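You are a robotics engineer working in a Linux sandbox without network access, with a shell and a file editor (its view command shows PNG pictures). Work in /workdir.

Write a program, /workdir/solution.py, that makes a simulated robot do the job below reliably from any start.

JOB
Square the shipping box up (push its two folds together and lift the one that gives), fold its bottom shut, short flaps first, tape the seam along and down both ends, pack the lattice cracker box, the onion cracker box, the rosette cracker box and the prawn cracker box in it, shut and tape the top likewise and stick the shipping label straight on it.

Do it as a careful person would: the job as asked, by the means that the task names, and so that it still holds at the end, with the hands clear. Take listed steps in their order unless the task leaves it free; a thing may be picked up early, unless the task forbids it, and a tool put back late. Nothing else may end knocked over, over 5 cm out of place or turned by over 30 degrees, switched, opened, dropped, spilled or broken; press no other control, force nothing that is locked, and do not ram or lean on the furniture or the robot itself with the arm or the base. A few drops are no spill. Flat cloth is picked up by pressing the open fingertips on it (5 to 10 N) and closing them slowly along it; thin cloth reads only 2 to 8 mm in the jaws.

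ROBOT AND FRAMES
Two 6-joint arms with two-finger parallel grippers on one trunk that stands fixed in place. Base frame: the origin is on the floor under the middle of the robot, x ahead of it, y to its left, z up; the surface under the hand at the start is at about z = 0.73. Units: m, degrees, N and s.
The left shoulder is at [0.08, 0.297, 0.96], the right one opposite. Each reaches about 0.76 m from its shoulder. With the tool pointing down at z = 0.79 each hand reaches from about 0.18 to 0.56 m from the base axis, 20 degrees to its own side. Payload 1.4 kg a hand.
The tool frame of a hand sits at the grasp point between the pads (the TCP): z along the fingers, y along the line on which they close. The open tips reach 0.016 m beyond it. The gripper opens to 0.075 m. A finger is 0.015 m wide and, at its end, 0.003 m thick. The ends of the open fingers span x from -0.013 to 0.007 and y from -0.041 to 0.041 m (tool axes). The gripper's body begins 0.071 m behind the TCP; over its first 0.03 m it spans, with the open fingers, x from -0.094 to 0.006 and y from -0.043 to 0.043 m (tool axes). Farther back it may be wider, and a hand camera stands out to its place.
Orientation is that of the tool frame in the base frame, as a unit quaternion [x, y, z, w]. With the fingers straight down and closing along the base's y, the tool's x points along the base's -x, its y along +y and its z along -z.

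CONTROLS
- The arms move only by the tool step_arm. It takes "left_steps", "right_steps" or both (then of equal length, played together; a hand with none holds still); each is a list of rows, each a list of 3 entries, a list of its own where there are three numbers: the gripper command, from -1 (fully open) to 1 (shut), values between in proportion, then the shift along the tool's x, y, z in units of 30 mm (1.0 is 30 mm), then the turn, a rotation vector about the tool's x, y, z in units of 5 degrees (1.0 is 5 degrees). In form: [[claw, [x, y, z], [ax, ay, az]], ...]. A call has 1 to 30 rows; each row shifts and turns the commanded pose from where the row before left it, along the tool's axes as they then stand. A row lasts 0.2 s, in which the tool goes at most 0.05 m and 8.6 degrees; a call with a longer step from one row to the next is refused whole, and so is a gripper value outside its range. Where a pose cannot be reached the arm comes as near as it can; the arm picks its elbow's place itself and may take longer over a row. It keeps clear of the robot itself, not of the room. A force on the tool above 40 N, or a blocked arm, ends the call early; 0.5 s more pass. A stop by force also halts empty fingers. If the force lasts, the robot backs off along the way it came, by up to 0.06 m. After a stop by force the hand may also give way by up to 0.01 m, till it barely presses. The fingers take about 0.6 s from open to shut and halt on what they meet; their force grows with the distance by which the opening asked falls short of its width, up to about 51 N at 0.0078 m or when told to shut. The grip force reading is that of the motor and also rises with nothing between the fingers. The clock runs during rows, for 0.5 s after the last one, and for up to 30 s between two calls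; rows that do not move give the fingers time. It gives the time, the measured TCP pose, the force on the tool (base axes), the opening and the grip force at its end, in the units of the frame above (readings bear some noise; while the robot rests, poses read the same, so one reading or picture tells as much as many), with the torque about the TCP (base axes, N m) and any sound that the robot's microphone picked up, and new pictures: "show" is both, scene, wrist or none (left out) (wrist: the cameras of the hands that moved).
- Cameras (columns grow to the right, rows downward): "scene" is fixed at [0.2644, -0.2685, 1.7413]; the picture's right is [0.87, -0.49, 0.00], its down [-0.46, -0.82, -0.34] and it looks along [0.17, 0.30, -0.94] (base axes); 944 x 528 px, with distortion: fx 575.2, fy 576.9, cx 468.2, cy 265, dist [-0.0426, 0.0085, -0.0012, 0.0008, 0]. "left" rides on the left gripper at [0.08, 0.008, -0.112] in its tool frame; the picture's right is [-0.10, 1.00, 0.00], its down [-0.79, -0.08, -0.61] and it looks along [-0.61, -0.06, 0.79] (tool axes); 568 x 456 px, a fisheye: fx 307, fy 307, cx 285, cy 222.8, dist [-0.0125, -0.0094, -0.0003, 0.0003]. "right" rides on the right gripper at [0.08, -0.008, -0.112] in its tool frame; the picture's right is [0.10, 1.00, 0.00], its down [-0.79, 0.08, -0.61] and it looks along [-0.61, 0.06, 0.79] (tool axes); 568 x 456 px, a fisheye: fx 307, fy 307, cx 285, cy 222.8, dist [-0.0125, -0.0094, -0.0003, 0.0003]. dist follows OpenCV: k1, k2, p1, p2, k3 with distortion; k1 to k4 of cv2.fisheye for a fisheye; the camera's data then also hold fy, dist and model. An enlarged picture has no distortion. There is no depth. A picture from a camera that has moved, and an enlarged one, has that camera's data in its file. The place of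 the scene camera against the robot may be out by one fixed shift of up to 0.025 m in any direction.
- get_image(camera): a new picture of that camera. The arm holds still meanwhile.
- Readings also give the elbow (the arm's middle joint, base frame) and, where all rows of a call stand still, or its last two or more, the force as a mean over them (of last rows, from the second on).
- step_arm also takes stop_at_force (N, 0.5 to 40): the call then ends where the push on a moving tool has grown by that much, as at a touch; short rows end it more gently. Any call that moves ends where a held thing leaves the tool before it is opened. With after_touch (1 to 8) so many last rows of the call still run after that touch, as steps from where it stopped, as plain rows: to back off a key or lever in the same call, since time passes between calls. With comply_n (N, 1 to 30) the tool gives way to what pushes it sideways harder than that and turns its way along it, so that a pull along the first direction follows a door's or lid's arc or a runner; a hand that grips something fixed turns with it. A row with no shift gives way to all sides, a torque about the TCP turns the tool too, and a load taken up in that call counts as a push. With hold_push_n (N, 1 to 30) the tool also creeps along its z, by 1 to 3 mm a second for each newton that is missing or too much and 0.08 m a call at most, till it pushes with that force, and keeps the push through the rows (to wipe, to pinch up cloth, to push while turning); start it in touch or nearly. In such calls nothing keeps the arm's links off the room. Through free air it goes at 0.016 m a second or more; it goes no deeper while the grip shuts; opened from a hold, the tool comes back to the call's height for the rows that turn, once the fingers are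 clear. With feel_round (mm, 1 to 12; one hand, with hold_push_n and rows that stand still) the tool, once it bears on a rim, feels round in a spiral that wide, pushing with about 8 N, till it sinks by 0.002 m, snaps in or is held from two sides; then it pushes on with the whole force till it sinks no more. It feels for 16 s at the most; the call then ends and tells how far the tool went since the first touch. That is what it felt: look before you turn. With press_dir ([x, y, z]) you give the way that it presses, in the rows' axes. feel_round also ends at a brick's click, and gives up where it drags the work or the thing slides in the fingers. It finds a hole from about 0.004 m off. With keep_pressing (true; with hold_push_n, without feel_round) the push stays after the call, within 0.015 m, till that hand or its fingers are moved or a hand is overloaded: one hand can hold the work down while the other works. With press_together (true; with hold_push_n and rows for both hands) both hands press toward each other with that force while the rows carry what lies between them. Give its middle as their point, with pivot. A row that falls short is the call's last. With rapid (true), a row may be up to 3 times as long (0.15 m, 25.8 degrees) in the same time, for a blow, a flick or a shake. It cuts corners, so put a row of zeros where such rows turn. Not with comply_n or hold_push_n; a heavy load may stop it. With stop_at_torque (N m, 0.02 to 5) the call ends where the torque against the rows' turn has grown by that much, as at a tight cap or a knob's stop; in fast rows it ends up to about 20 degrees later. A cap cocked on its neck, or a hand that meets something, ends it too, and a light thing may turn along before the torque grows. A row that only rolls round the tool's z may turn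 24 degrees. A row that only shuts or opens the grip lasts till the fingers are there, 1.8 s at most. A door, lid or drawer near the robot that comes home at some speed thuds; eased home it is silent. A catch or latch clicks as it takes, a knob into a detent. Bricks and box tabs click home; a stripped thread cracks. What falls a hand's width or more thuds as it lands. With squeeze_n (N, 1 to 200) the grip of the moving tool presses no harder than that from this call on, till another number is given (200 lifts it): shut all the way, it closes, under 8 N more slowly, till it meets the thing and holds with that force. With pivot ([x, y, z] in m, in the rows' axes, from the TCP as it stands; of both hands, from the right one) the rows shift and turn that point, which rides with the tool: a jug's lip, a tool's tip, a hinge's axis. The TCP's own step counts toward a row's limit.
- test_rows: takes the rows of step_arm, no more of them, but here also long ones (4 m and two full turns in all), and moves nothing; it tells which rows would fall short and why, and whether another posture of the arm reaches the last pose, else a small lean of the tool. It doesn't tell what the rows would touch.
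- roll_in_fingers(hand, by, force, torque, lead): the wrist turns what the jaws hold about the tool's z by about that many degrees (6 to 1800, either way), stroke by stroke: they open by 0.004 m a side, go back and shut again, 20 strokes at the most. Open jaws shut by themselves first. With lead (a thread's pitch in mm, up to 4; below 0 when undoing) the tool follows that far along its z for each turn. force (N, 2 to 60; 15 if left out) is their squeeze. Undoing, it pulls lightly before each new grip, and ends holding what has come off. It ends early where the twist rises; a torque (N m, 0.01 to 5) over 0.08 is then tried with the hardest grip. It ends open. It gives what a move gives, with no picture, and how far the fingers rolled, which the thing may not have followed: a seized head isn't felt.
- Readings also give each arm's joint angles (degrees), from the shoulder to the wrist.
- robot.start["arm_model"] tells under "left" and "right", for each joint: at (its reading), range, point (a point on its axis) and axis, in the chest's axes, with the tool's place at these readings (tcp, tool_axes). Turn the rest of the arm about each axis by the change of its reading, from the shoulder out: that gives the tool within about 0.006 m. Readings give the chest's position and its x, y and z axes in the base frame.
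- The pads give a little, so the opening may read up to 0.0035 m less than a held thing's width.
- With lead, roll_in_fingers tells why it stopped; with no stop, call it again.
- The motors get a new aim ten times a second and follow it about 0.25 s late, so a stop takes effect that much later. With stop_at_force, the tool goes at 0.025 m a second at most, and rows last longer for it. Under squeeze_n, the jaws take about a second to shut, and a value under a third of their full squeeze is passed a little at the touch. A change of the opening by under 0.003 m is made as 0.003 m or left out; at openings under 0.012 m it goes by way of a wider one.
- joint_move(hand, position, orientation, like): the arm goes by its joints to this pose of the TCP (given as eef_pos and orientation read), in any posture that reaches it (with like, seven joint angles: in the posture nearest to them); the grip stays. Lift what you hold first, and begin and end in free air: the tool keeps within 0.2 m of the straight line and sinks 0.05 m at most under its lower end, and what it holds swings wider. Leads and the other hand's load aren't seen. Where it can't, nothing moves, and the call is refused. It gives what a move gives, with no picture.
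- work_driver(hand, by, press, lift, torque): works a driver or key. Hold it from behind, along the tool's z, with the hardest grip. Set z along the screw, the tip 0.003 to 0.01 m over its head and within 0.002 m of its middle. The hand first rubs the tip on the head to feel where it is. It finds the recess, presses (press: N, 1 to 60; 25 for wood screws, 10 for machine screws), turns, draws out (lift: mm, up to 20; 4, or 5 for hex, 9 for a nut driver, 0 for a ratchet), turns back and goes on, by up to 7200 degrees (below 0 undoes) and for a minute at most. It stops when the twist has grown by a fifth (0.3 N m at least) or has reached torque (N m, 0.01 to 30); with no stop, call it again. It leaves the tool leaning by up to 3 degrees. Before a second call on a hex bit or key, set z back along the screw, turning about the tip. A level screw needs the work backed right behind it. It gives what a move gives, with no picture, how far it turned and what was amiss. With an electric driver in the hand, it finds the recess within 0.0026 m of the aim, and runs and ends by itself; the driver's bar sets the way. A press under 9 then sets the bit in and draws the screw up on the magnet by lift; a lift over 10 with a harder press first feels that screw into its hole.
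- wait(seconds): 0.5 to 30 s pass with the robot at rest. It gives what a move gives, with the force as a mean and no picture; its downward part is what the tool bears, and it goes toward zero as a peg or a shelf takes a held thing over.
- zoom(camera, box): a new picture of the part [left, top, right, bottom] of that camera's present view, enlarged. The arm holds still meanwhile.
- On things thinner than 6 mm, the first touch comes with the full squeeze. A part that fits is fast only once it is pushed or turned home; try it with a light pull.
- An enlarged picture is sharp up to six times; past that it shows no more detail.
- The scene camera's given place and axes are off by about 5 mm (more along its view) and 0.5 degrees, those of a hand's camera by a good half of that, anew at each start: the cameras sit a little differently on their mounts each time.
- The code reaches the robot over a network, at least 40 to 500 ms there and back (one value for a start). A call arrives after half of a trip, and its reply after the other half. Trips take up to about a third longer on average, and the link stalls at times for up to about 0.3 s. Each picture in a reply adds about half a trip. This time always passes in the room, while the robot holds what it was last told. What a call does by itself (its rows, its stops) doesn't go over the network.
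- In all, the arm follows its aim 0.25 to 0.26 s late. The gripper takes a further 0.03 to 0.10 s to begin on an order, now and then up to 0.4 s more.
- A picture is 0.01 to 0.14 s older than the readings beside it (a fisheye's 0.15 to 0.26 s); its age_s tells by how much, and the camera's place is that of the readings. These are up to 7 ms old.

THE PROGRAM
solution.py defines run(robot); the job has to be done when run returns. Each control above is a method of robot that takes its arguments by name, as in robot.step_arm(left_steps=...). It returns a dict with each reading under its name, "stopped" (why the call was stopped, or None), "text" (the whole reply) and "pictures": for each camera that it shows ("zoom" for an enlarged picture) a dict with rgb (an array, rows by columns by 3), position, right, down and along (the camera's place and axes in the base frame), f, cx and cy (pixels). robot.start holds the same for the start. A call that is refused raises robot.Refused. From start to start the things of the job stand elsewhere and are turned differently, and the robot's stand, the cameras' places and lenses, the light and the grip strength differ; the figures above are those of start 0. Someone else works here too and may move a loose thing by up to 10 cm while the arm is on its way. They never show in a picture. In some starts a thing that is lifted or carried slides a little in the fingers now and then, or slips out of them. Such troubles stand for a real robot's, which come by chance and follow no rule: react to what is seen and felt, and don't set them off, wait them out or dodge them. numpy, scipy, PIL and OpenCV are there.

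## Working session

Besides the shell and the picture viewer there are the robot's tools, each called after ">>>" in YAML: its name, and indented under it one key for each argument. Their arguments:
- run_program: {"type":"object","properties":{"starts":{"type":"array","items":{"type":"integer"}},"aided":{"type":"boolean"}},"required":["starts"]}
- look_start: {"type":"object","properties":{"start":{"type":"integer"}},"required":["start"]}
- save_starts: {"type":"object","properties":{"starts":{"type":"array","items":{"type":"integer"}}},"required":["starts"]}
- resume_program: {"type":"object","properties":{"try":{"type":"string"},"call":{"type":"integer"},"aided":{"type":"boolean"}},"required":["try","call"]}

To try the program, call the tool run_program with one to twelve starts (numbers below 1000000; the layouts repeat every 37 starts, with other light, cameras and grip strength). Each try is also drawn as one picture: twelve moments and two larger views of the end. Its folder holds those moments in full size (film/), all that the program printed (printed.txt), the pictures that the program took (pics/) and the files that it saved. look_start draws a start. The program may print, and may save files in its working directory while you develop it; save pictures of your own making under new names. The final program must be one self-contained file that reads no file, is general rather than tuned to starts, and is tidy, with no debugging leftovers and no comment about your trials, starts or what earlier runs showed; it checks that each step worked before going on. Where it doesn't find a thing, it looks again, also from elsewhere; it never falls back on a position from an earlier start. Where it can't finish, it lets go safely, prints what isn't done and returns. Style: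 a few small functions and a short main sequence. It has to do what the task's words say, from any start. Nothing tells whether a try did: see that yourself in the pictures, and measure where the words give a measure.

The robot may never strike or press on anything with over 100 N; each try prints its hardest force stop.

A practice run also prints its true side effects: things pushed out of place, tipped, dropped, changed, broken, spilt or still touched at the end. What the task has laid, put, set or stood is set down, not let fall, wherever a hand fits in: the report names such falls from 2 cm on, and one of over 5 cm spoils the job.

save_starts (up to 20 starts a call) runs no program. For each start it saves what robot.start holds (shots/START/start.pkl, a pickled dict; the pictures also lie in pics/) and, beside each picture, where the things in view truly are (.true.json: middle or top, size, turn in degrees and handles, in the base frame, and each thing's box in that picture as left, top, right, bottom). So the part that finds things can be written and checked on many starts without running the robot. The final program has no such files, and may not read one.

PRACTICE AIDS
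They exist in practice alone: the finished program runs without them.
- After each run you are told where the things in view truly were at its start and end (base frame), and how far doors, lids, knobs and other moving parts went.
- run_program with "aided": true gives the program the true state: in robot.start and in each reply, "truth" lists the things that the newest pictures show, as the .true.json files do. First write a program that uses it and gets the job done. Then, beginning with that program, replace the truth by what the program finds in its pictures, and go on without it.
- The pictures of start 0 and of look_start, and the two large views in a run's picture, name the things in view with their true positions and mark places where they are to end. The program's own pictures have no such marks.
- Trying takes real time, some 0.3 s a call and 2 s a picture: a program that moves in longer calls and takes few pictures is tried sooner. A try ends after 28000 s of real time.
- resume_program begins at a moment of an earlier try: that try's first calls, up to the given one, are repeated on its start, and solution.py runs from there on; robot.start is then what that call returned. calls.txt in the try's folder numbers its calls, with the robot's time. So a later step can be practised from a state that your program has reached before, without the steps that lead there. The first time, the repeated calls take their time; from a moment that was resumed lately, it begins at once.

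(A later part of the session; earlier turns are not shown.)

```bash
cd /workdir; wc -l src/*.py; cat src/a_geometry.py src/b_arms.py
```

```text
   152 src/a_geometry.py
   292 src/b_arms.py
   331 src/c_vision.py
   238 src/d_scene.py
   110 src/e_poses.py
   161 src/e_things.py
   301 src/f_box.py
   158 src/g_fold.py
   126 src/h_tape.py
    59 src/i_flip.py
    51 src/j_pack.py
    72 src/k_label.py
    45 src/x_main.py
   156 src/y_dev.py
    16 src/z_main.py
  2268 total
"""Squares up a shipping box, closes and tapes its bottom, packs it, closes and tapes its top and labels it.

Lengths are in metres, angles in degrees, and poses are 4 x 4 matrices in the base frame. In the box's own
frames x runs along the seam, from its left end to its right end, and y points away from the robot.
"""
import copy
import itertools
import re

import cv2
import numpy as np
from scipy.optimize import least_squares
from scipy.spatial.transform import Rotation

X, Y, Z = EYE = np.eye(3)
TABLE = 0.73
OPEN = 0.075
RANDOM = np.random.default_rng(0)


class Trouble(Exception):
    """A step did not have the effect that it should have."""


def check(condition, complaint):
    if not condition:
        raise Trouble(complaint)


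# ---------------------------------------------------------------- geometry

def length(v):
    return np.sqrt(np.einsum("...i,...i", v, v))


def unit(v):
    return np.asarray(v, float) / length(v)[..., None]


def grid(*axes):
    return np.stack(np.meshgrid(*axes, indexing="ij"), -1).reshape(-1, len(axes)).astype(float)


def spin(axis, angle):
    """Rotation about coordinate axis 0, 1 or 2; angle may be an array."""
    t, i, j = np.radians(angle), (axis + 1) % 3, (axis + 2) % 3
    R = np.zeros(np.shape(t) + (3, 3))
    R[..., axis, axis] = 1
    R[..., i, i] = R[..., j, j] = np.cos(t)
    R[..., j, i], R[..., i, j] = np.sin(t), -np.sin(t)
    return R


def toward(heading):
    return spin(2, heading)[..., 0]


def heading_of(T):
    return np.degrees(np.arctan2(T[..., 1, 0], T[..., 0, 0]))


def wrapped(angle, period=360):
    return (angle + period / 2) % period - period / 2


def pose(p=(0, 0, 0), R=EYE):
    T = np.zeros(np.broadcast_shapes(np.shape(p)[:-1], np.shape(R)[:-2]) + (4, 4))
    T[..., :3, :3], T[..., :3, 3], T[..., 3, 3] = R, p, 1
    return T


def level(spot, z):
    """The level frame at height z over a spot (x, y, heading)."""
    spot = np.asarray(spot, float)
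    return pose(spot * [1, 1, 0] + z * Z, spin(2, spot[..., 2]))


def spot_of(T):
    return np.array([T[0, 3], T[1, 3], heading_of(T)])


def shifted(T, d):
    return pose(T[..., :3, 3] + d, T[..., :3, :3])


def raised(T, dz):
    return shifted(T, dz * Z)


def backed(T, distance):
    return shifted(T, -distance * T[..., :3, 2])


def nudged(T, change):
    return pose(T[..., :3, 3] + change[..., 3:], Rotation.from_rotvec(change[..., :3], degrees=True).as_matrix() @ T[..., :3, :3])


def difference(A, B):
    """The change that nudges B into A."""
    turn = Rotation.from_matrix((A @ inverse(B))[..., :3, :3]).as_rotvec(degrees=True)
    return np.concatenate([turn, (A - B)[..., :3, 3]], -1)


def apart(A, B):
    """The distance between two poses, with six degrees counting as a centimetre."""
    change = difference(A, B)
    return length(change[3:]) + length(change[:3]) / 600


def blend(A, B, share):
    return nudged(A, share * difference(B, A))


def inverse(T):
    return np.linalg.inv(T)


def place(T, P):
    """A point, or rows of points, of the frame or frames T in the base frame."""
    if np.ndim(P) == 1:
        return T[..., :3, :3] @ P + T[..., :3, 3]
    return P @ np.swapaxes(T[..., :3, :3], -1, -2) + T[..., None, :3, 3]


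def frame(z, x):
    y = unit(np.cross(z, x))
    return np.array([np.cross(y, unit(z)), y, unit(z)]).T


def down(heading=0, pitch=0):
    """Fingers down, then swung by pitch toward the heading."""
    return spin(2, heading) @ spin(1, -np.asarray(pitch)) @ np.diag([-1., 1, -1])


def tip_at(p, R, x=-0.003):
    """The tool pose that has the end of the fingers, at x across their width, at p."""
    return pose(np.asarray(p) - R @ [x, 0, 0.016], R)


def goal_in(frames, goal):
    """A goal is a pose, or a pose and the force with which to push there; returns both in the base frame."""
    T, force = goal if isinstance(goal, tuple) else (goal, 0 * Z)
    return frames @ T, frames[..., :3, :3] @ force


def block_gap(centres, radii, block):
    """Distances of spheres from a block, which is a frame and three half sizes."""
    T, half = block
    d = np.abs(T[:3, :3].T @ centres.reshape(-1, 3).T - (T[:3, 3] @ T[:3, :3])[:, None]) - half[:, None]
    return (np.sqrt((np.maximum(d, 0) ** 2).sum(0)) + np.minimum(d.max(0), 0)).reshape(centres.shape[:-1]) - radii


# ---------------------------------------------------------------- the arms

LIMITS = np.array([[-148, -88, 28.8, -88, 2, -118], [148, 118, 175, 88, 178, 118]])
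STIFFNESS = np.array([80, 80, 80, 10, 10, 10])
WRIST = np.array([0.044, 0, 0.1665])
FINGER = [(0.003, 0.012, 0.004), (-0.009, 0.012, 0.004), (0.002, -0.025, 0.005), (-0.045, -0.025, 0.005),
          (0, -0.055, 0.007), (-0.07, -0.052, 0.006)]
PALM = [(x, y, -0.086, 0.016) for y in (-0.028, 0.028) for x in (-0.079, -0.044, -0.009)] + [
    (-0.044, 0, -0.122, 0.036), (-0.044, 0, -0.1665, 0.04), (0.03, 0, -0.122, 0.012), (0.085, 0, -0.118, 0.022)]
GUARD = np.array([(-0.04, 0, -0.069, 0.086), (0, -0.036, 0, 0.033), (0, 0.036, 0, 0.033), (0.085, 0, -0.127, 0.035), (-0.044, 0, -0.1665, 0.052)])
TRUNK = (pose((0, 0, 0.827)), np.array([0.144, 0.415, 0.025]))
STRAIGHT_EDGE, SLANTED_EDGE = 0.007, -0.013


class Arm:
    """One arm. Angles and poses are the true ones: what the motors read plus the offsets found by the camera."""

    def __init__(self, name, side):
        self.name, self.side = name, side
        self.axis = np.array([0.06, 0.3 * side, 0.96])
        self.offset, self.seat, self.lag, self.miss = np.zeros((4, 6))
        self.jaws = self.width = OPEN
        self.q = self.reading = self.aim = self.sent = self.camera = self.grip = None
        self.adrift = False
        self.carry(None)

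    def carry(self, spheres, weight=0., centre=(0, 0, 0), tip=(0, 0, 0.016)):
        """Notes what the hand holds, and the point at which it pushes on things."""
        self.held = np.zeros((0, 4)) if spheres is None else np.array(spheres)
        self.weight, self.centre, self.tip = weight, np.array(centre), np.array(tip)

    @property
    def pose(self):
        return self.fk(self.q)

    @property
    def mount(self):
        return self.camera @ nudged(pose(), self.seat)

    def links(self, q):
        """The joints' places, their axes and the tool pose."""
        s, R, p, places, axes = self.side, EYE, self.axis, [], []
        chain = ((2, -s, (0.02, 0, 0)), (1, 1, (0, 0, 0.264)), (1, 1, (-0.06, 0, 0.245)),
                 (1, 1, (0, 0, 0.074)), (0, -s, (0, 0, 0)), (2, -s, WRIST))
        for i, (axis, sign, step) in enumerate(chain):
            R = R @ spin(axis, sign * (q[..., i] - 90 * (i == 4)))
            places.append(p + 0 * R[..., 0])
            axes.append(sign * R[..., axis])
            p = p + R @ step
        return np.stack(places, -2), np.stack(axes, -2), pose(p, R)

    def fk(self, q):
        return self.links(q)[2]

    def ik(self, T):
        """Joint angles for a pose; out of reach, the elbow's angle runs on below its limit."""
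        R, angle = T[..., :3, :3], lambda y, x: np.degrees(np.arctan2(y, x))
        wrist = T[..., :3, 3] - R @ WRIST - self.axis
        swing = angle(wrist[..., 1], wrist[..., 0])
        M = spin(2, -swing) @ R
        pitch = (angle(M[..., 0, 2], M[..., 2, 2]) + 45) % 360 - 45
        yaw = np.degrees(np.arcsin(np.clip(-M[..., 1, 2], -1, 1)))
        M = spin(0, -yaw) @ spin(1, -pitch) @ M
        r = length(wrist[..., :2]) - 0.02 - 0.074 * np.sin(np.radians(pitch))
        z = wrist[..., 2] - 0.074 * np.cos(np.radians(pitch))
        a, b = 0.264, np.hypot(0.06, 0.245)
        cosine = (r * r + z * z - a * a - b * b) / (2 * a * b)
        bend = np.arccos(np.clip(cosine, -1, 1))
        shoulder = angle(r, z) - angle(b * np.sin(bend), a + b * np.cos(bend))
        elbow = np.degrees(bend) + angle(0.06, 0.245)
        return np.stack([-self.side * swing, shoulder, elbow - 100 * np.maximum(cosine - 1, 0), pitch - shoulder - elbow,
                         90 - self.side * yaw, -self.side * angle(M[..., 1, 0], M[..., 0, 0])], -1)

    def margin(self, T, force=None):
        """Degrees that are left to the nearest joint limit; those of a nearly straight elbow count for less."""
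        q = (self.ik(T) if force is None else self.pushing(T, force)) - self.offset
        return np.minimum((q - LIMITS[0]) * [1, 1, 0.6, 1, 1, 1], LIMITS[1] - q).min(-1)

    def pushing(self, T, force):
        """The aim at which the soft joints bear the load and push with this force at pose T."""
        q = self.ik(T)
        places, axes, _ = self.links(q)
        moment = sum(np.cross(place(T, point)[..., None, :] - places, np.asarray(push)[..., None, :])
                     for push, point in ((force, self.tip), (self.weight * Z, self.centre)))
        return q + np.degrees((axes * moment).sum(-1) / STIFFNESS)

    def aim_for(self, T, force):
        """The pose to ask for; one much farther from the hand would count as a blocked arm."""
        q = self.ik(T)
        give = self.pushing(T, force) + self.lag - q
        return self.fk(q + give * 0.095 / max(length(self.fk(q + give)[:3, 3] - T[:3, 3]), 0.095))

    def as_read(self, T):
        """The nearest pose within the joints' limits, as the motors count it."""
        check(self.margin(T).min() > -35, "the %s hand cannot reach far enough" % self.name)
        return self.fk(np.clip(self.ik(T) - self.offset, LIMITS[0] - [-1, -1, 5, -1, -1, -1], LIMITS[1] - 1))

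    def leeway(self, T, places):
        """How far the hand is from where the controller stops it, near the trunk and the upper arm."""
        centres, shoulder = place(T, GUARD[:, :3]), places[..., 1:2, :]
        upper = places[..., 2:3, :] - shoulder
        along = np.clip(((centres - shoulder) * upper).sum(-1, keepdims=True) / 0.264 ** 2, 0, 1)
        return (np.minimum(block_gap(centres, 0, TRUNK), length(centres - shoulder - along * upper) - 0.027) - GUARD[:, 3]).min(-1)

    def spheres(self, T=None, width=None, links=None):
        """Centres and radii of spheres that cover the hand, the arm and what it holds."""
        T, y = self.pose if T is None else T, (self.width if width is None else width) / 2 + 0.002
        hand = np.vstack([[(x, s * y, z, r) for s in (-1, 1) for x, z, r in FINGER], PALM])
        places, axes, _ = links or self.links(self.ik(T))
        shoulder, elbow, knuckle, wrist = (places[..., i, :] for i in (1, 2, 3, 4))
        arm = [wrist + 0.07 * self.side * axes[..., 4, :], knuckle + 0.04 * self.side * axes[..., 4, :]]
        arm += [shoulder + k * (elbow - shoulder) for k in (0.3, 0.65, 1)]
        arm += [elbow + k * (knuckle - elbow) for k in (0.25, 0.5, 0.75, 1)]
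        centres = np.concatenate([place(T, hand[:, :3]), np.stack(arm, -2), place(T, self.held[:, :3])], -2)
        return centres, np.r_[hand[:, 3], [0.034] * 2, [0.045] * 3, [0.04] * 4, self.held[:, 3]]

    def clearance(self, T, blocks, width=None, other=None, floor=TABLE):
        """The least gap between the arm and the floor, the blocks, the trunk and the other arm's spheres."""
        links = self.links(self.ik(T))
        centres, radii = self.spheres(T, width, links)
        gap = np.minimum(centres[..., 2] - radii - floor, np.where(np.arange(len(radii)) > 30, block_gap(centres, radii, TRUNK), 1))
        for block in blocks:
            gap = np.minimum(gap, block_gap(centres, radii, block))
        for centre, radius in zip(*other or ((), ())):
            gap = np.minimum(gap, length(centres - centre) - radius - radii - 0.02)
        return np.minimum(gap.min(-1), self.leeway(T, links[0]) + 0.003)

    def ease(self, frames, goal, blocks, width=0.06, floor=TABLE - 0.04, least=-10):
        """For a goal in each of the frames, the joints' margin or, if that is less, the clearance in steps of 2 mm."""
        T, force = goal_in(frames, goal)
        shape, score = T.shape[:-2], []
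        T, force = T.reshape(-1, 4, 4), np.broadcast_to(force, shape + (3,)).reshape(-1, 3)
        for i in range(0, len(T), 1000):
            part = T[i:i + 1000]
            margin = self.margin(part, force[i:i + 1000] if self.weight or force.any() else None)
            near = margin > least
            margin[near] = np.minimum(margin[near], 500 * self.clearance(part[near], blocks, width, floor=floor))
            score += list(margin)
        return np.reshape(score, shape)

    def easiest(self, within, poses, blocks, width=0.06, floor=TABLE - 0.04, cost=0.):
        """The easiest of several poses in a frame, or the first that is easy enough, and its score."""
        score = self.ease(within, poses, blocks, width, floor)
        best = (np.minimum(score, 10) - cost).argmax()
        return poses[best], score[best]

    def route(self, goal, blocks, other):
        """Poses that lead to the goal by two via points of the joints, clear of the blocks and the other arm."""
        ends = np.array([self.aim, goal])
        first, last = self.ik(ends)
        width, share = max(self.width, self.jaws), np.linspace(0, 1, 13)[1:, None]
        room = self.clearance(ends, blocks, width, other) - 0.003

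        def cost(vias):
            knots = np.concatenate([np.tile(first, (len(vias), 1, 1)), vias, np.tile(last, (len(vias), 1, 1))], 1)
            T = self.fk((knots[:, :-1, None] * (1 - share) + knots[:, 1:, None] * share).reshape(len(vias), -1, 6))
            P = T[..., :3, 3]
            need = np.minimum(0.035, (room + 0.3 * length(P[:, :, None] - ends[:, :3, 3])).min(-1))
            lack = np.maximum(need - self.clearance(T, blocks, width, other), 0).max(1)
            way = length(np.diff(P, axis=1)).sum(1) + np.abs(np.diff(knots, axis=1)).max(-1).sum(1) / 400
            return 100 * lack + way, lack, T

        vias = np.array([[first + (last - first) * k / 3 for k in (1, 2)]])
        costs, lack, T = cost(vias)
        for count, spread in enumerate((30, 30, 15, 15, 8, 40, 20, 10)):
            if lack[costs.argmin()] < (0.004 if count > 4 else 1e-6 if count == 0 else -1):
                break
            noise = RANDOM.normal(size=(60, 2, 6)) * spread * [0.6, 0.7, 0.7, 1, 1, 1] * (np.arange(60) > 0)[:, None, None]
            vias = np.clip(vias[[costs.argmin()]] + noise, LIMITS[0] + self.offset + 6, LIMITS[1] + self.offset - 6)
            costs, lack, T = cost(vias)
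        return list(T[costs.argmin(), 2::3])


def stepped(ways, speed, turn):
    """Cuts the arms' ways into equal numbers of steps; the first pose of a way is where it begins."""
    steps = {arm: [] for arm in ways}
    for i in range(max(map(len, ways.values())) - 1):
        legs = {arm: (way + way[-1:] * (i + 1))[i:i + 2] for arm, way in ways.items()}
        changes = [difference(*leg) for leg in legs.values()]
        count = int(np.ceil(max(max(length(d[:3]) / turn, length(d[3:]) / speed, 1e-3) for d in changes)))
        for arm, leg in legs.items():
            steps[arm] += [blend(*leg, (k + 1) / count) for k in range(count)]
    return steps


class Rig:
    """Moves the two arms."""

    def __init__(self, robot):
        self.robot, self.heard, self.stops = robot, "", 0
        self.left, self.right = self.arms = Arm("left", 1), Arm("right", -1)
        self.read(robot.start)
        for arm in self.arms:
            arm.aim = arm.sent = arm.pose
            arm.camera = inverse(arm.pose) @ camera_pose(robot.start["pictures"][arm.name])

    def other(self, arm):
        return self.left if arm is self.right else self.right

    def read(self, reply):
        self.heard += " " + str(reply.get("heard") or "")
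        for arm in self.arms:
            arm.reading = pose(reply[arm.name + "_eef_pos"], Rotation.from_quat(reply[arm.name + "_orientation"]).as_matrix())
            arm.q, arm.width = arm.ik(arm.reading) + arm.offset, reply[arm.name + "_grip_width"]

    def play(self, ways, speed=0.03, turn=6, hold=0, **options):
        """Takes the arms' aims through the poses of their ways, together; a stop by force ends that."""
        ways = stepped({arm: [arm.aim] + way for arm, way in ways.items()}, speed, turn)
        for arm, way in ways.items():
            arm.aim, ways[arm] = way[-1], list(arm.as_read(np.array(way + way[-1:] * hold)))
        while any(ways.values()):
            ways = stepped({arm: [arm.sent] + way for arm, way in ways.items()}, 0.049, 8.5)
            stopped, done = self.send({arm: way[:30] for arm, way in ways.items()}, options), 30
            if stopped and "left the tool" not in stopped:
                self.stops += 1
                return check(self.stops < 12, "the arms keep running into things")
            if stopped:
                done = 1 + np.argmin(sum(length(np.array(way[:30])[:, :3, 3] - arm.sent[:3, 3]) for arm, way in ways.items()))
            ways = {arm: way[done:] for arm, way in ways.items()}

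    def send(self, ways, options):
        """One call of step_arm; returns why it was stopped, if it was."""
        steps = {}
        for arm, way in ways.items():
            D = inverse(np.array([arm.sent] + way[:-1])) @ way
            turns = Rotation.from_matrix(D[:, :3, :3]).as_rotvec(degrees=True)
            steps[arm.name + "_steps"] = [[1 - 2 * arm.jaws / OPEN, list(d / 0.03), list(w / 5)] for d, w in zip(D[:, :3, 3], turns)]
        try:
            reply = self.robot.step_arm(**steps, **options)
        except self.robot.Refused as refusal:
            raise Trouble("a move was refused: %s" % refusal)
        self.read(reply)
        for arm, way in ways.items():
            arm.sent = way[-1]
            if reply["stopped"] or arm.name + " hand out of reach" in reply["text"]:
                arm.sent, arm.aim, arm.adrift = arm.reading, arm.pose, True
        return reply["stopped"]

    def go(self, goals, within=pose(), learn=0., slack=0.04, touching=(), **options):
        """Moves through one goal or a list of goals for each arm, and returns the larger miss.

        With learn, that share of the last miss is added to the aim, up to slack, to make up for the joints'
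        friction. For an arm that is touching a surface, the miss along its push is left out of that.
        """
        ways, last = {}, {}
        for arm, way in goals.items():
            way = [goal_in(within, goal) for goal in (way if isinstance(way, list) else [way])]
            arm.lag = arm.lag + learn * arm.miss if learn else np.zeros(6)
            T, force = way[-1]
            aim = arm.fk(arm.ik(T) + arm.lag)
            if arm in touching:
                aim = shifted(aim, (place(T, arm.tip) - place(aim, arm.tip)) @ unit(force) * unit(force))
            share = slack / max(length(aim[:3, 3] - T[:3, 3]), slack)
            arm.lag = np.clip(share * (arm.ik(aim) - arm.ik(T)), -15, 15)
            ways[arm], last[arm] = [arm.aim_for(*goal) for goal in way], way[-1]
        self.play(ways, **options)
        errors = []
        for arm, (T, force) in last.items():
            error = place(T, arm.tip) - place(arm.pose, arm.tip)
            if arm in touching:
                depth = error @ unit(force) * unit(force)
                T, error = shifted(T, -depth), error - depth
            arm.miss = arm.ik(T) - arm.q
            errors.append(length(error))
        return max(errors)

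    def settle(self, goals, within=pose(), tries=2, tolerance=0.005, learn=1., speed=0.012, **options):
        """Goes to the goals and corrects the aim until the hands are there."""
        for _ in range(tries):
            error = self.go(goals, within, learn, speed=speed, **options)
            if error < tolerance:
                break
        return error

    def grip(self, arm, width, rows=3, **options):
        arm.jaws = width
        self.play({arm: [arm.aim]}, hold=rows, **options)

    def transit(self, arm, goal, blocks, width=None, speed=0.04):
        """Goes to a pose in free air by a way that keeps clear of things."""
        arm.jaws = arm.jaws if width is None else width
        self.go({arm: arm.route(goal, blocks, self.other(arm).spheres())}, speed=speed, turn=speed * 180)
        if arm.adrift and not len(arm.held):
            T, q = arm.as_read(goal), arm.ik(goal) - arm.offset
            try:
                self.read(self.robot.joint_move(hand=arm.name, position=list(T[:3, 3]), like=list(np.insert(q, 2, 0)),
                                                orientation=list(Rotation.from_matrix(T[:3, :3]).as_quat())))
            except self.robot.Refused:
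                return
            arm.sent, arm.aim, arm.adrift, arm.miss = T, goal, False, arm.ik(goal) - arm.q
```

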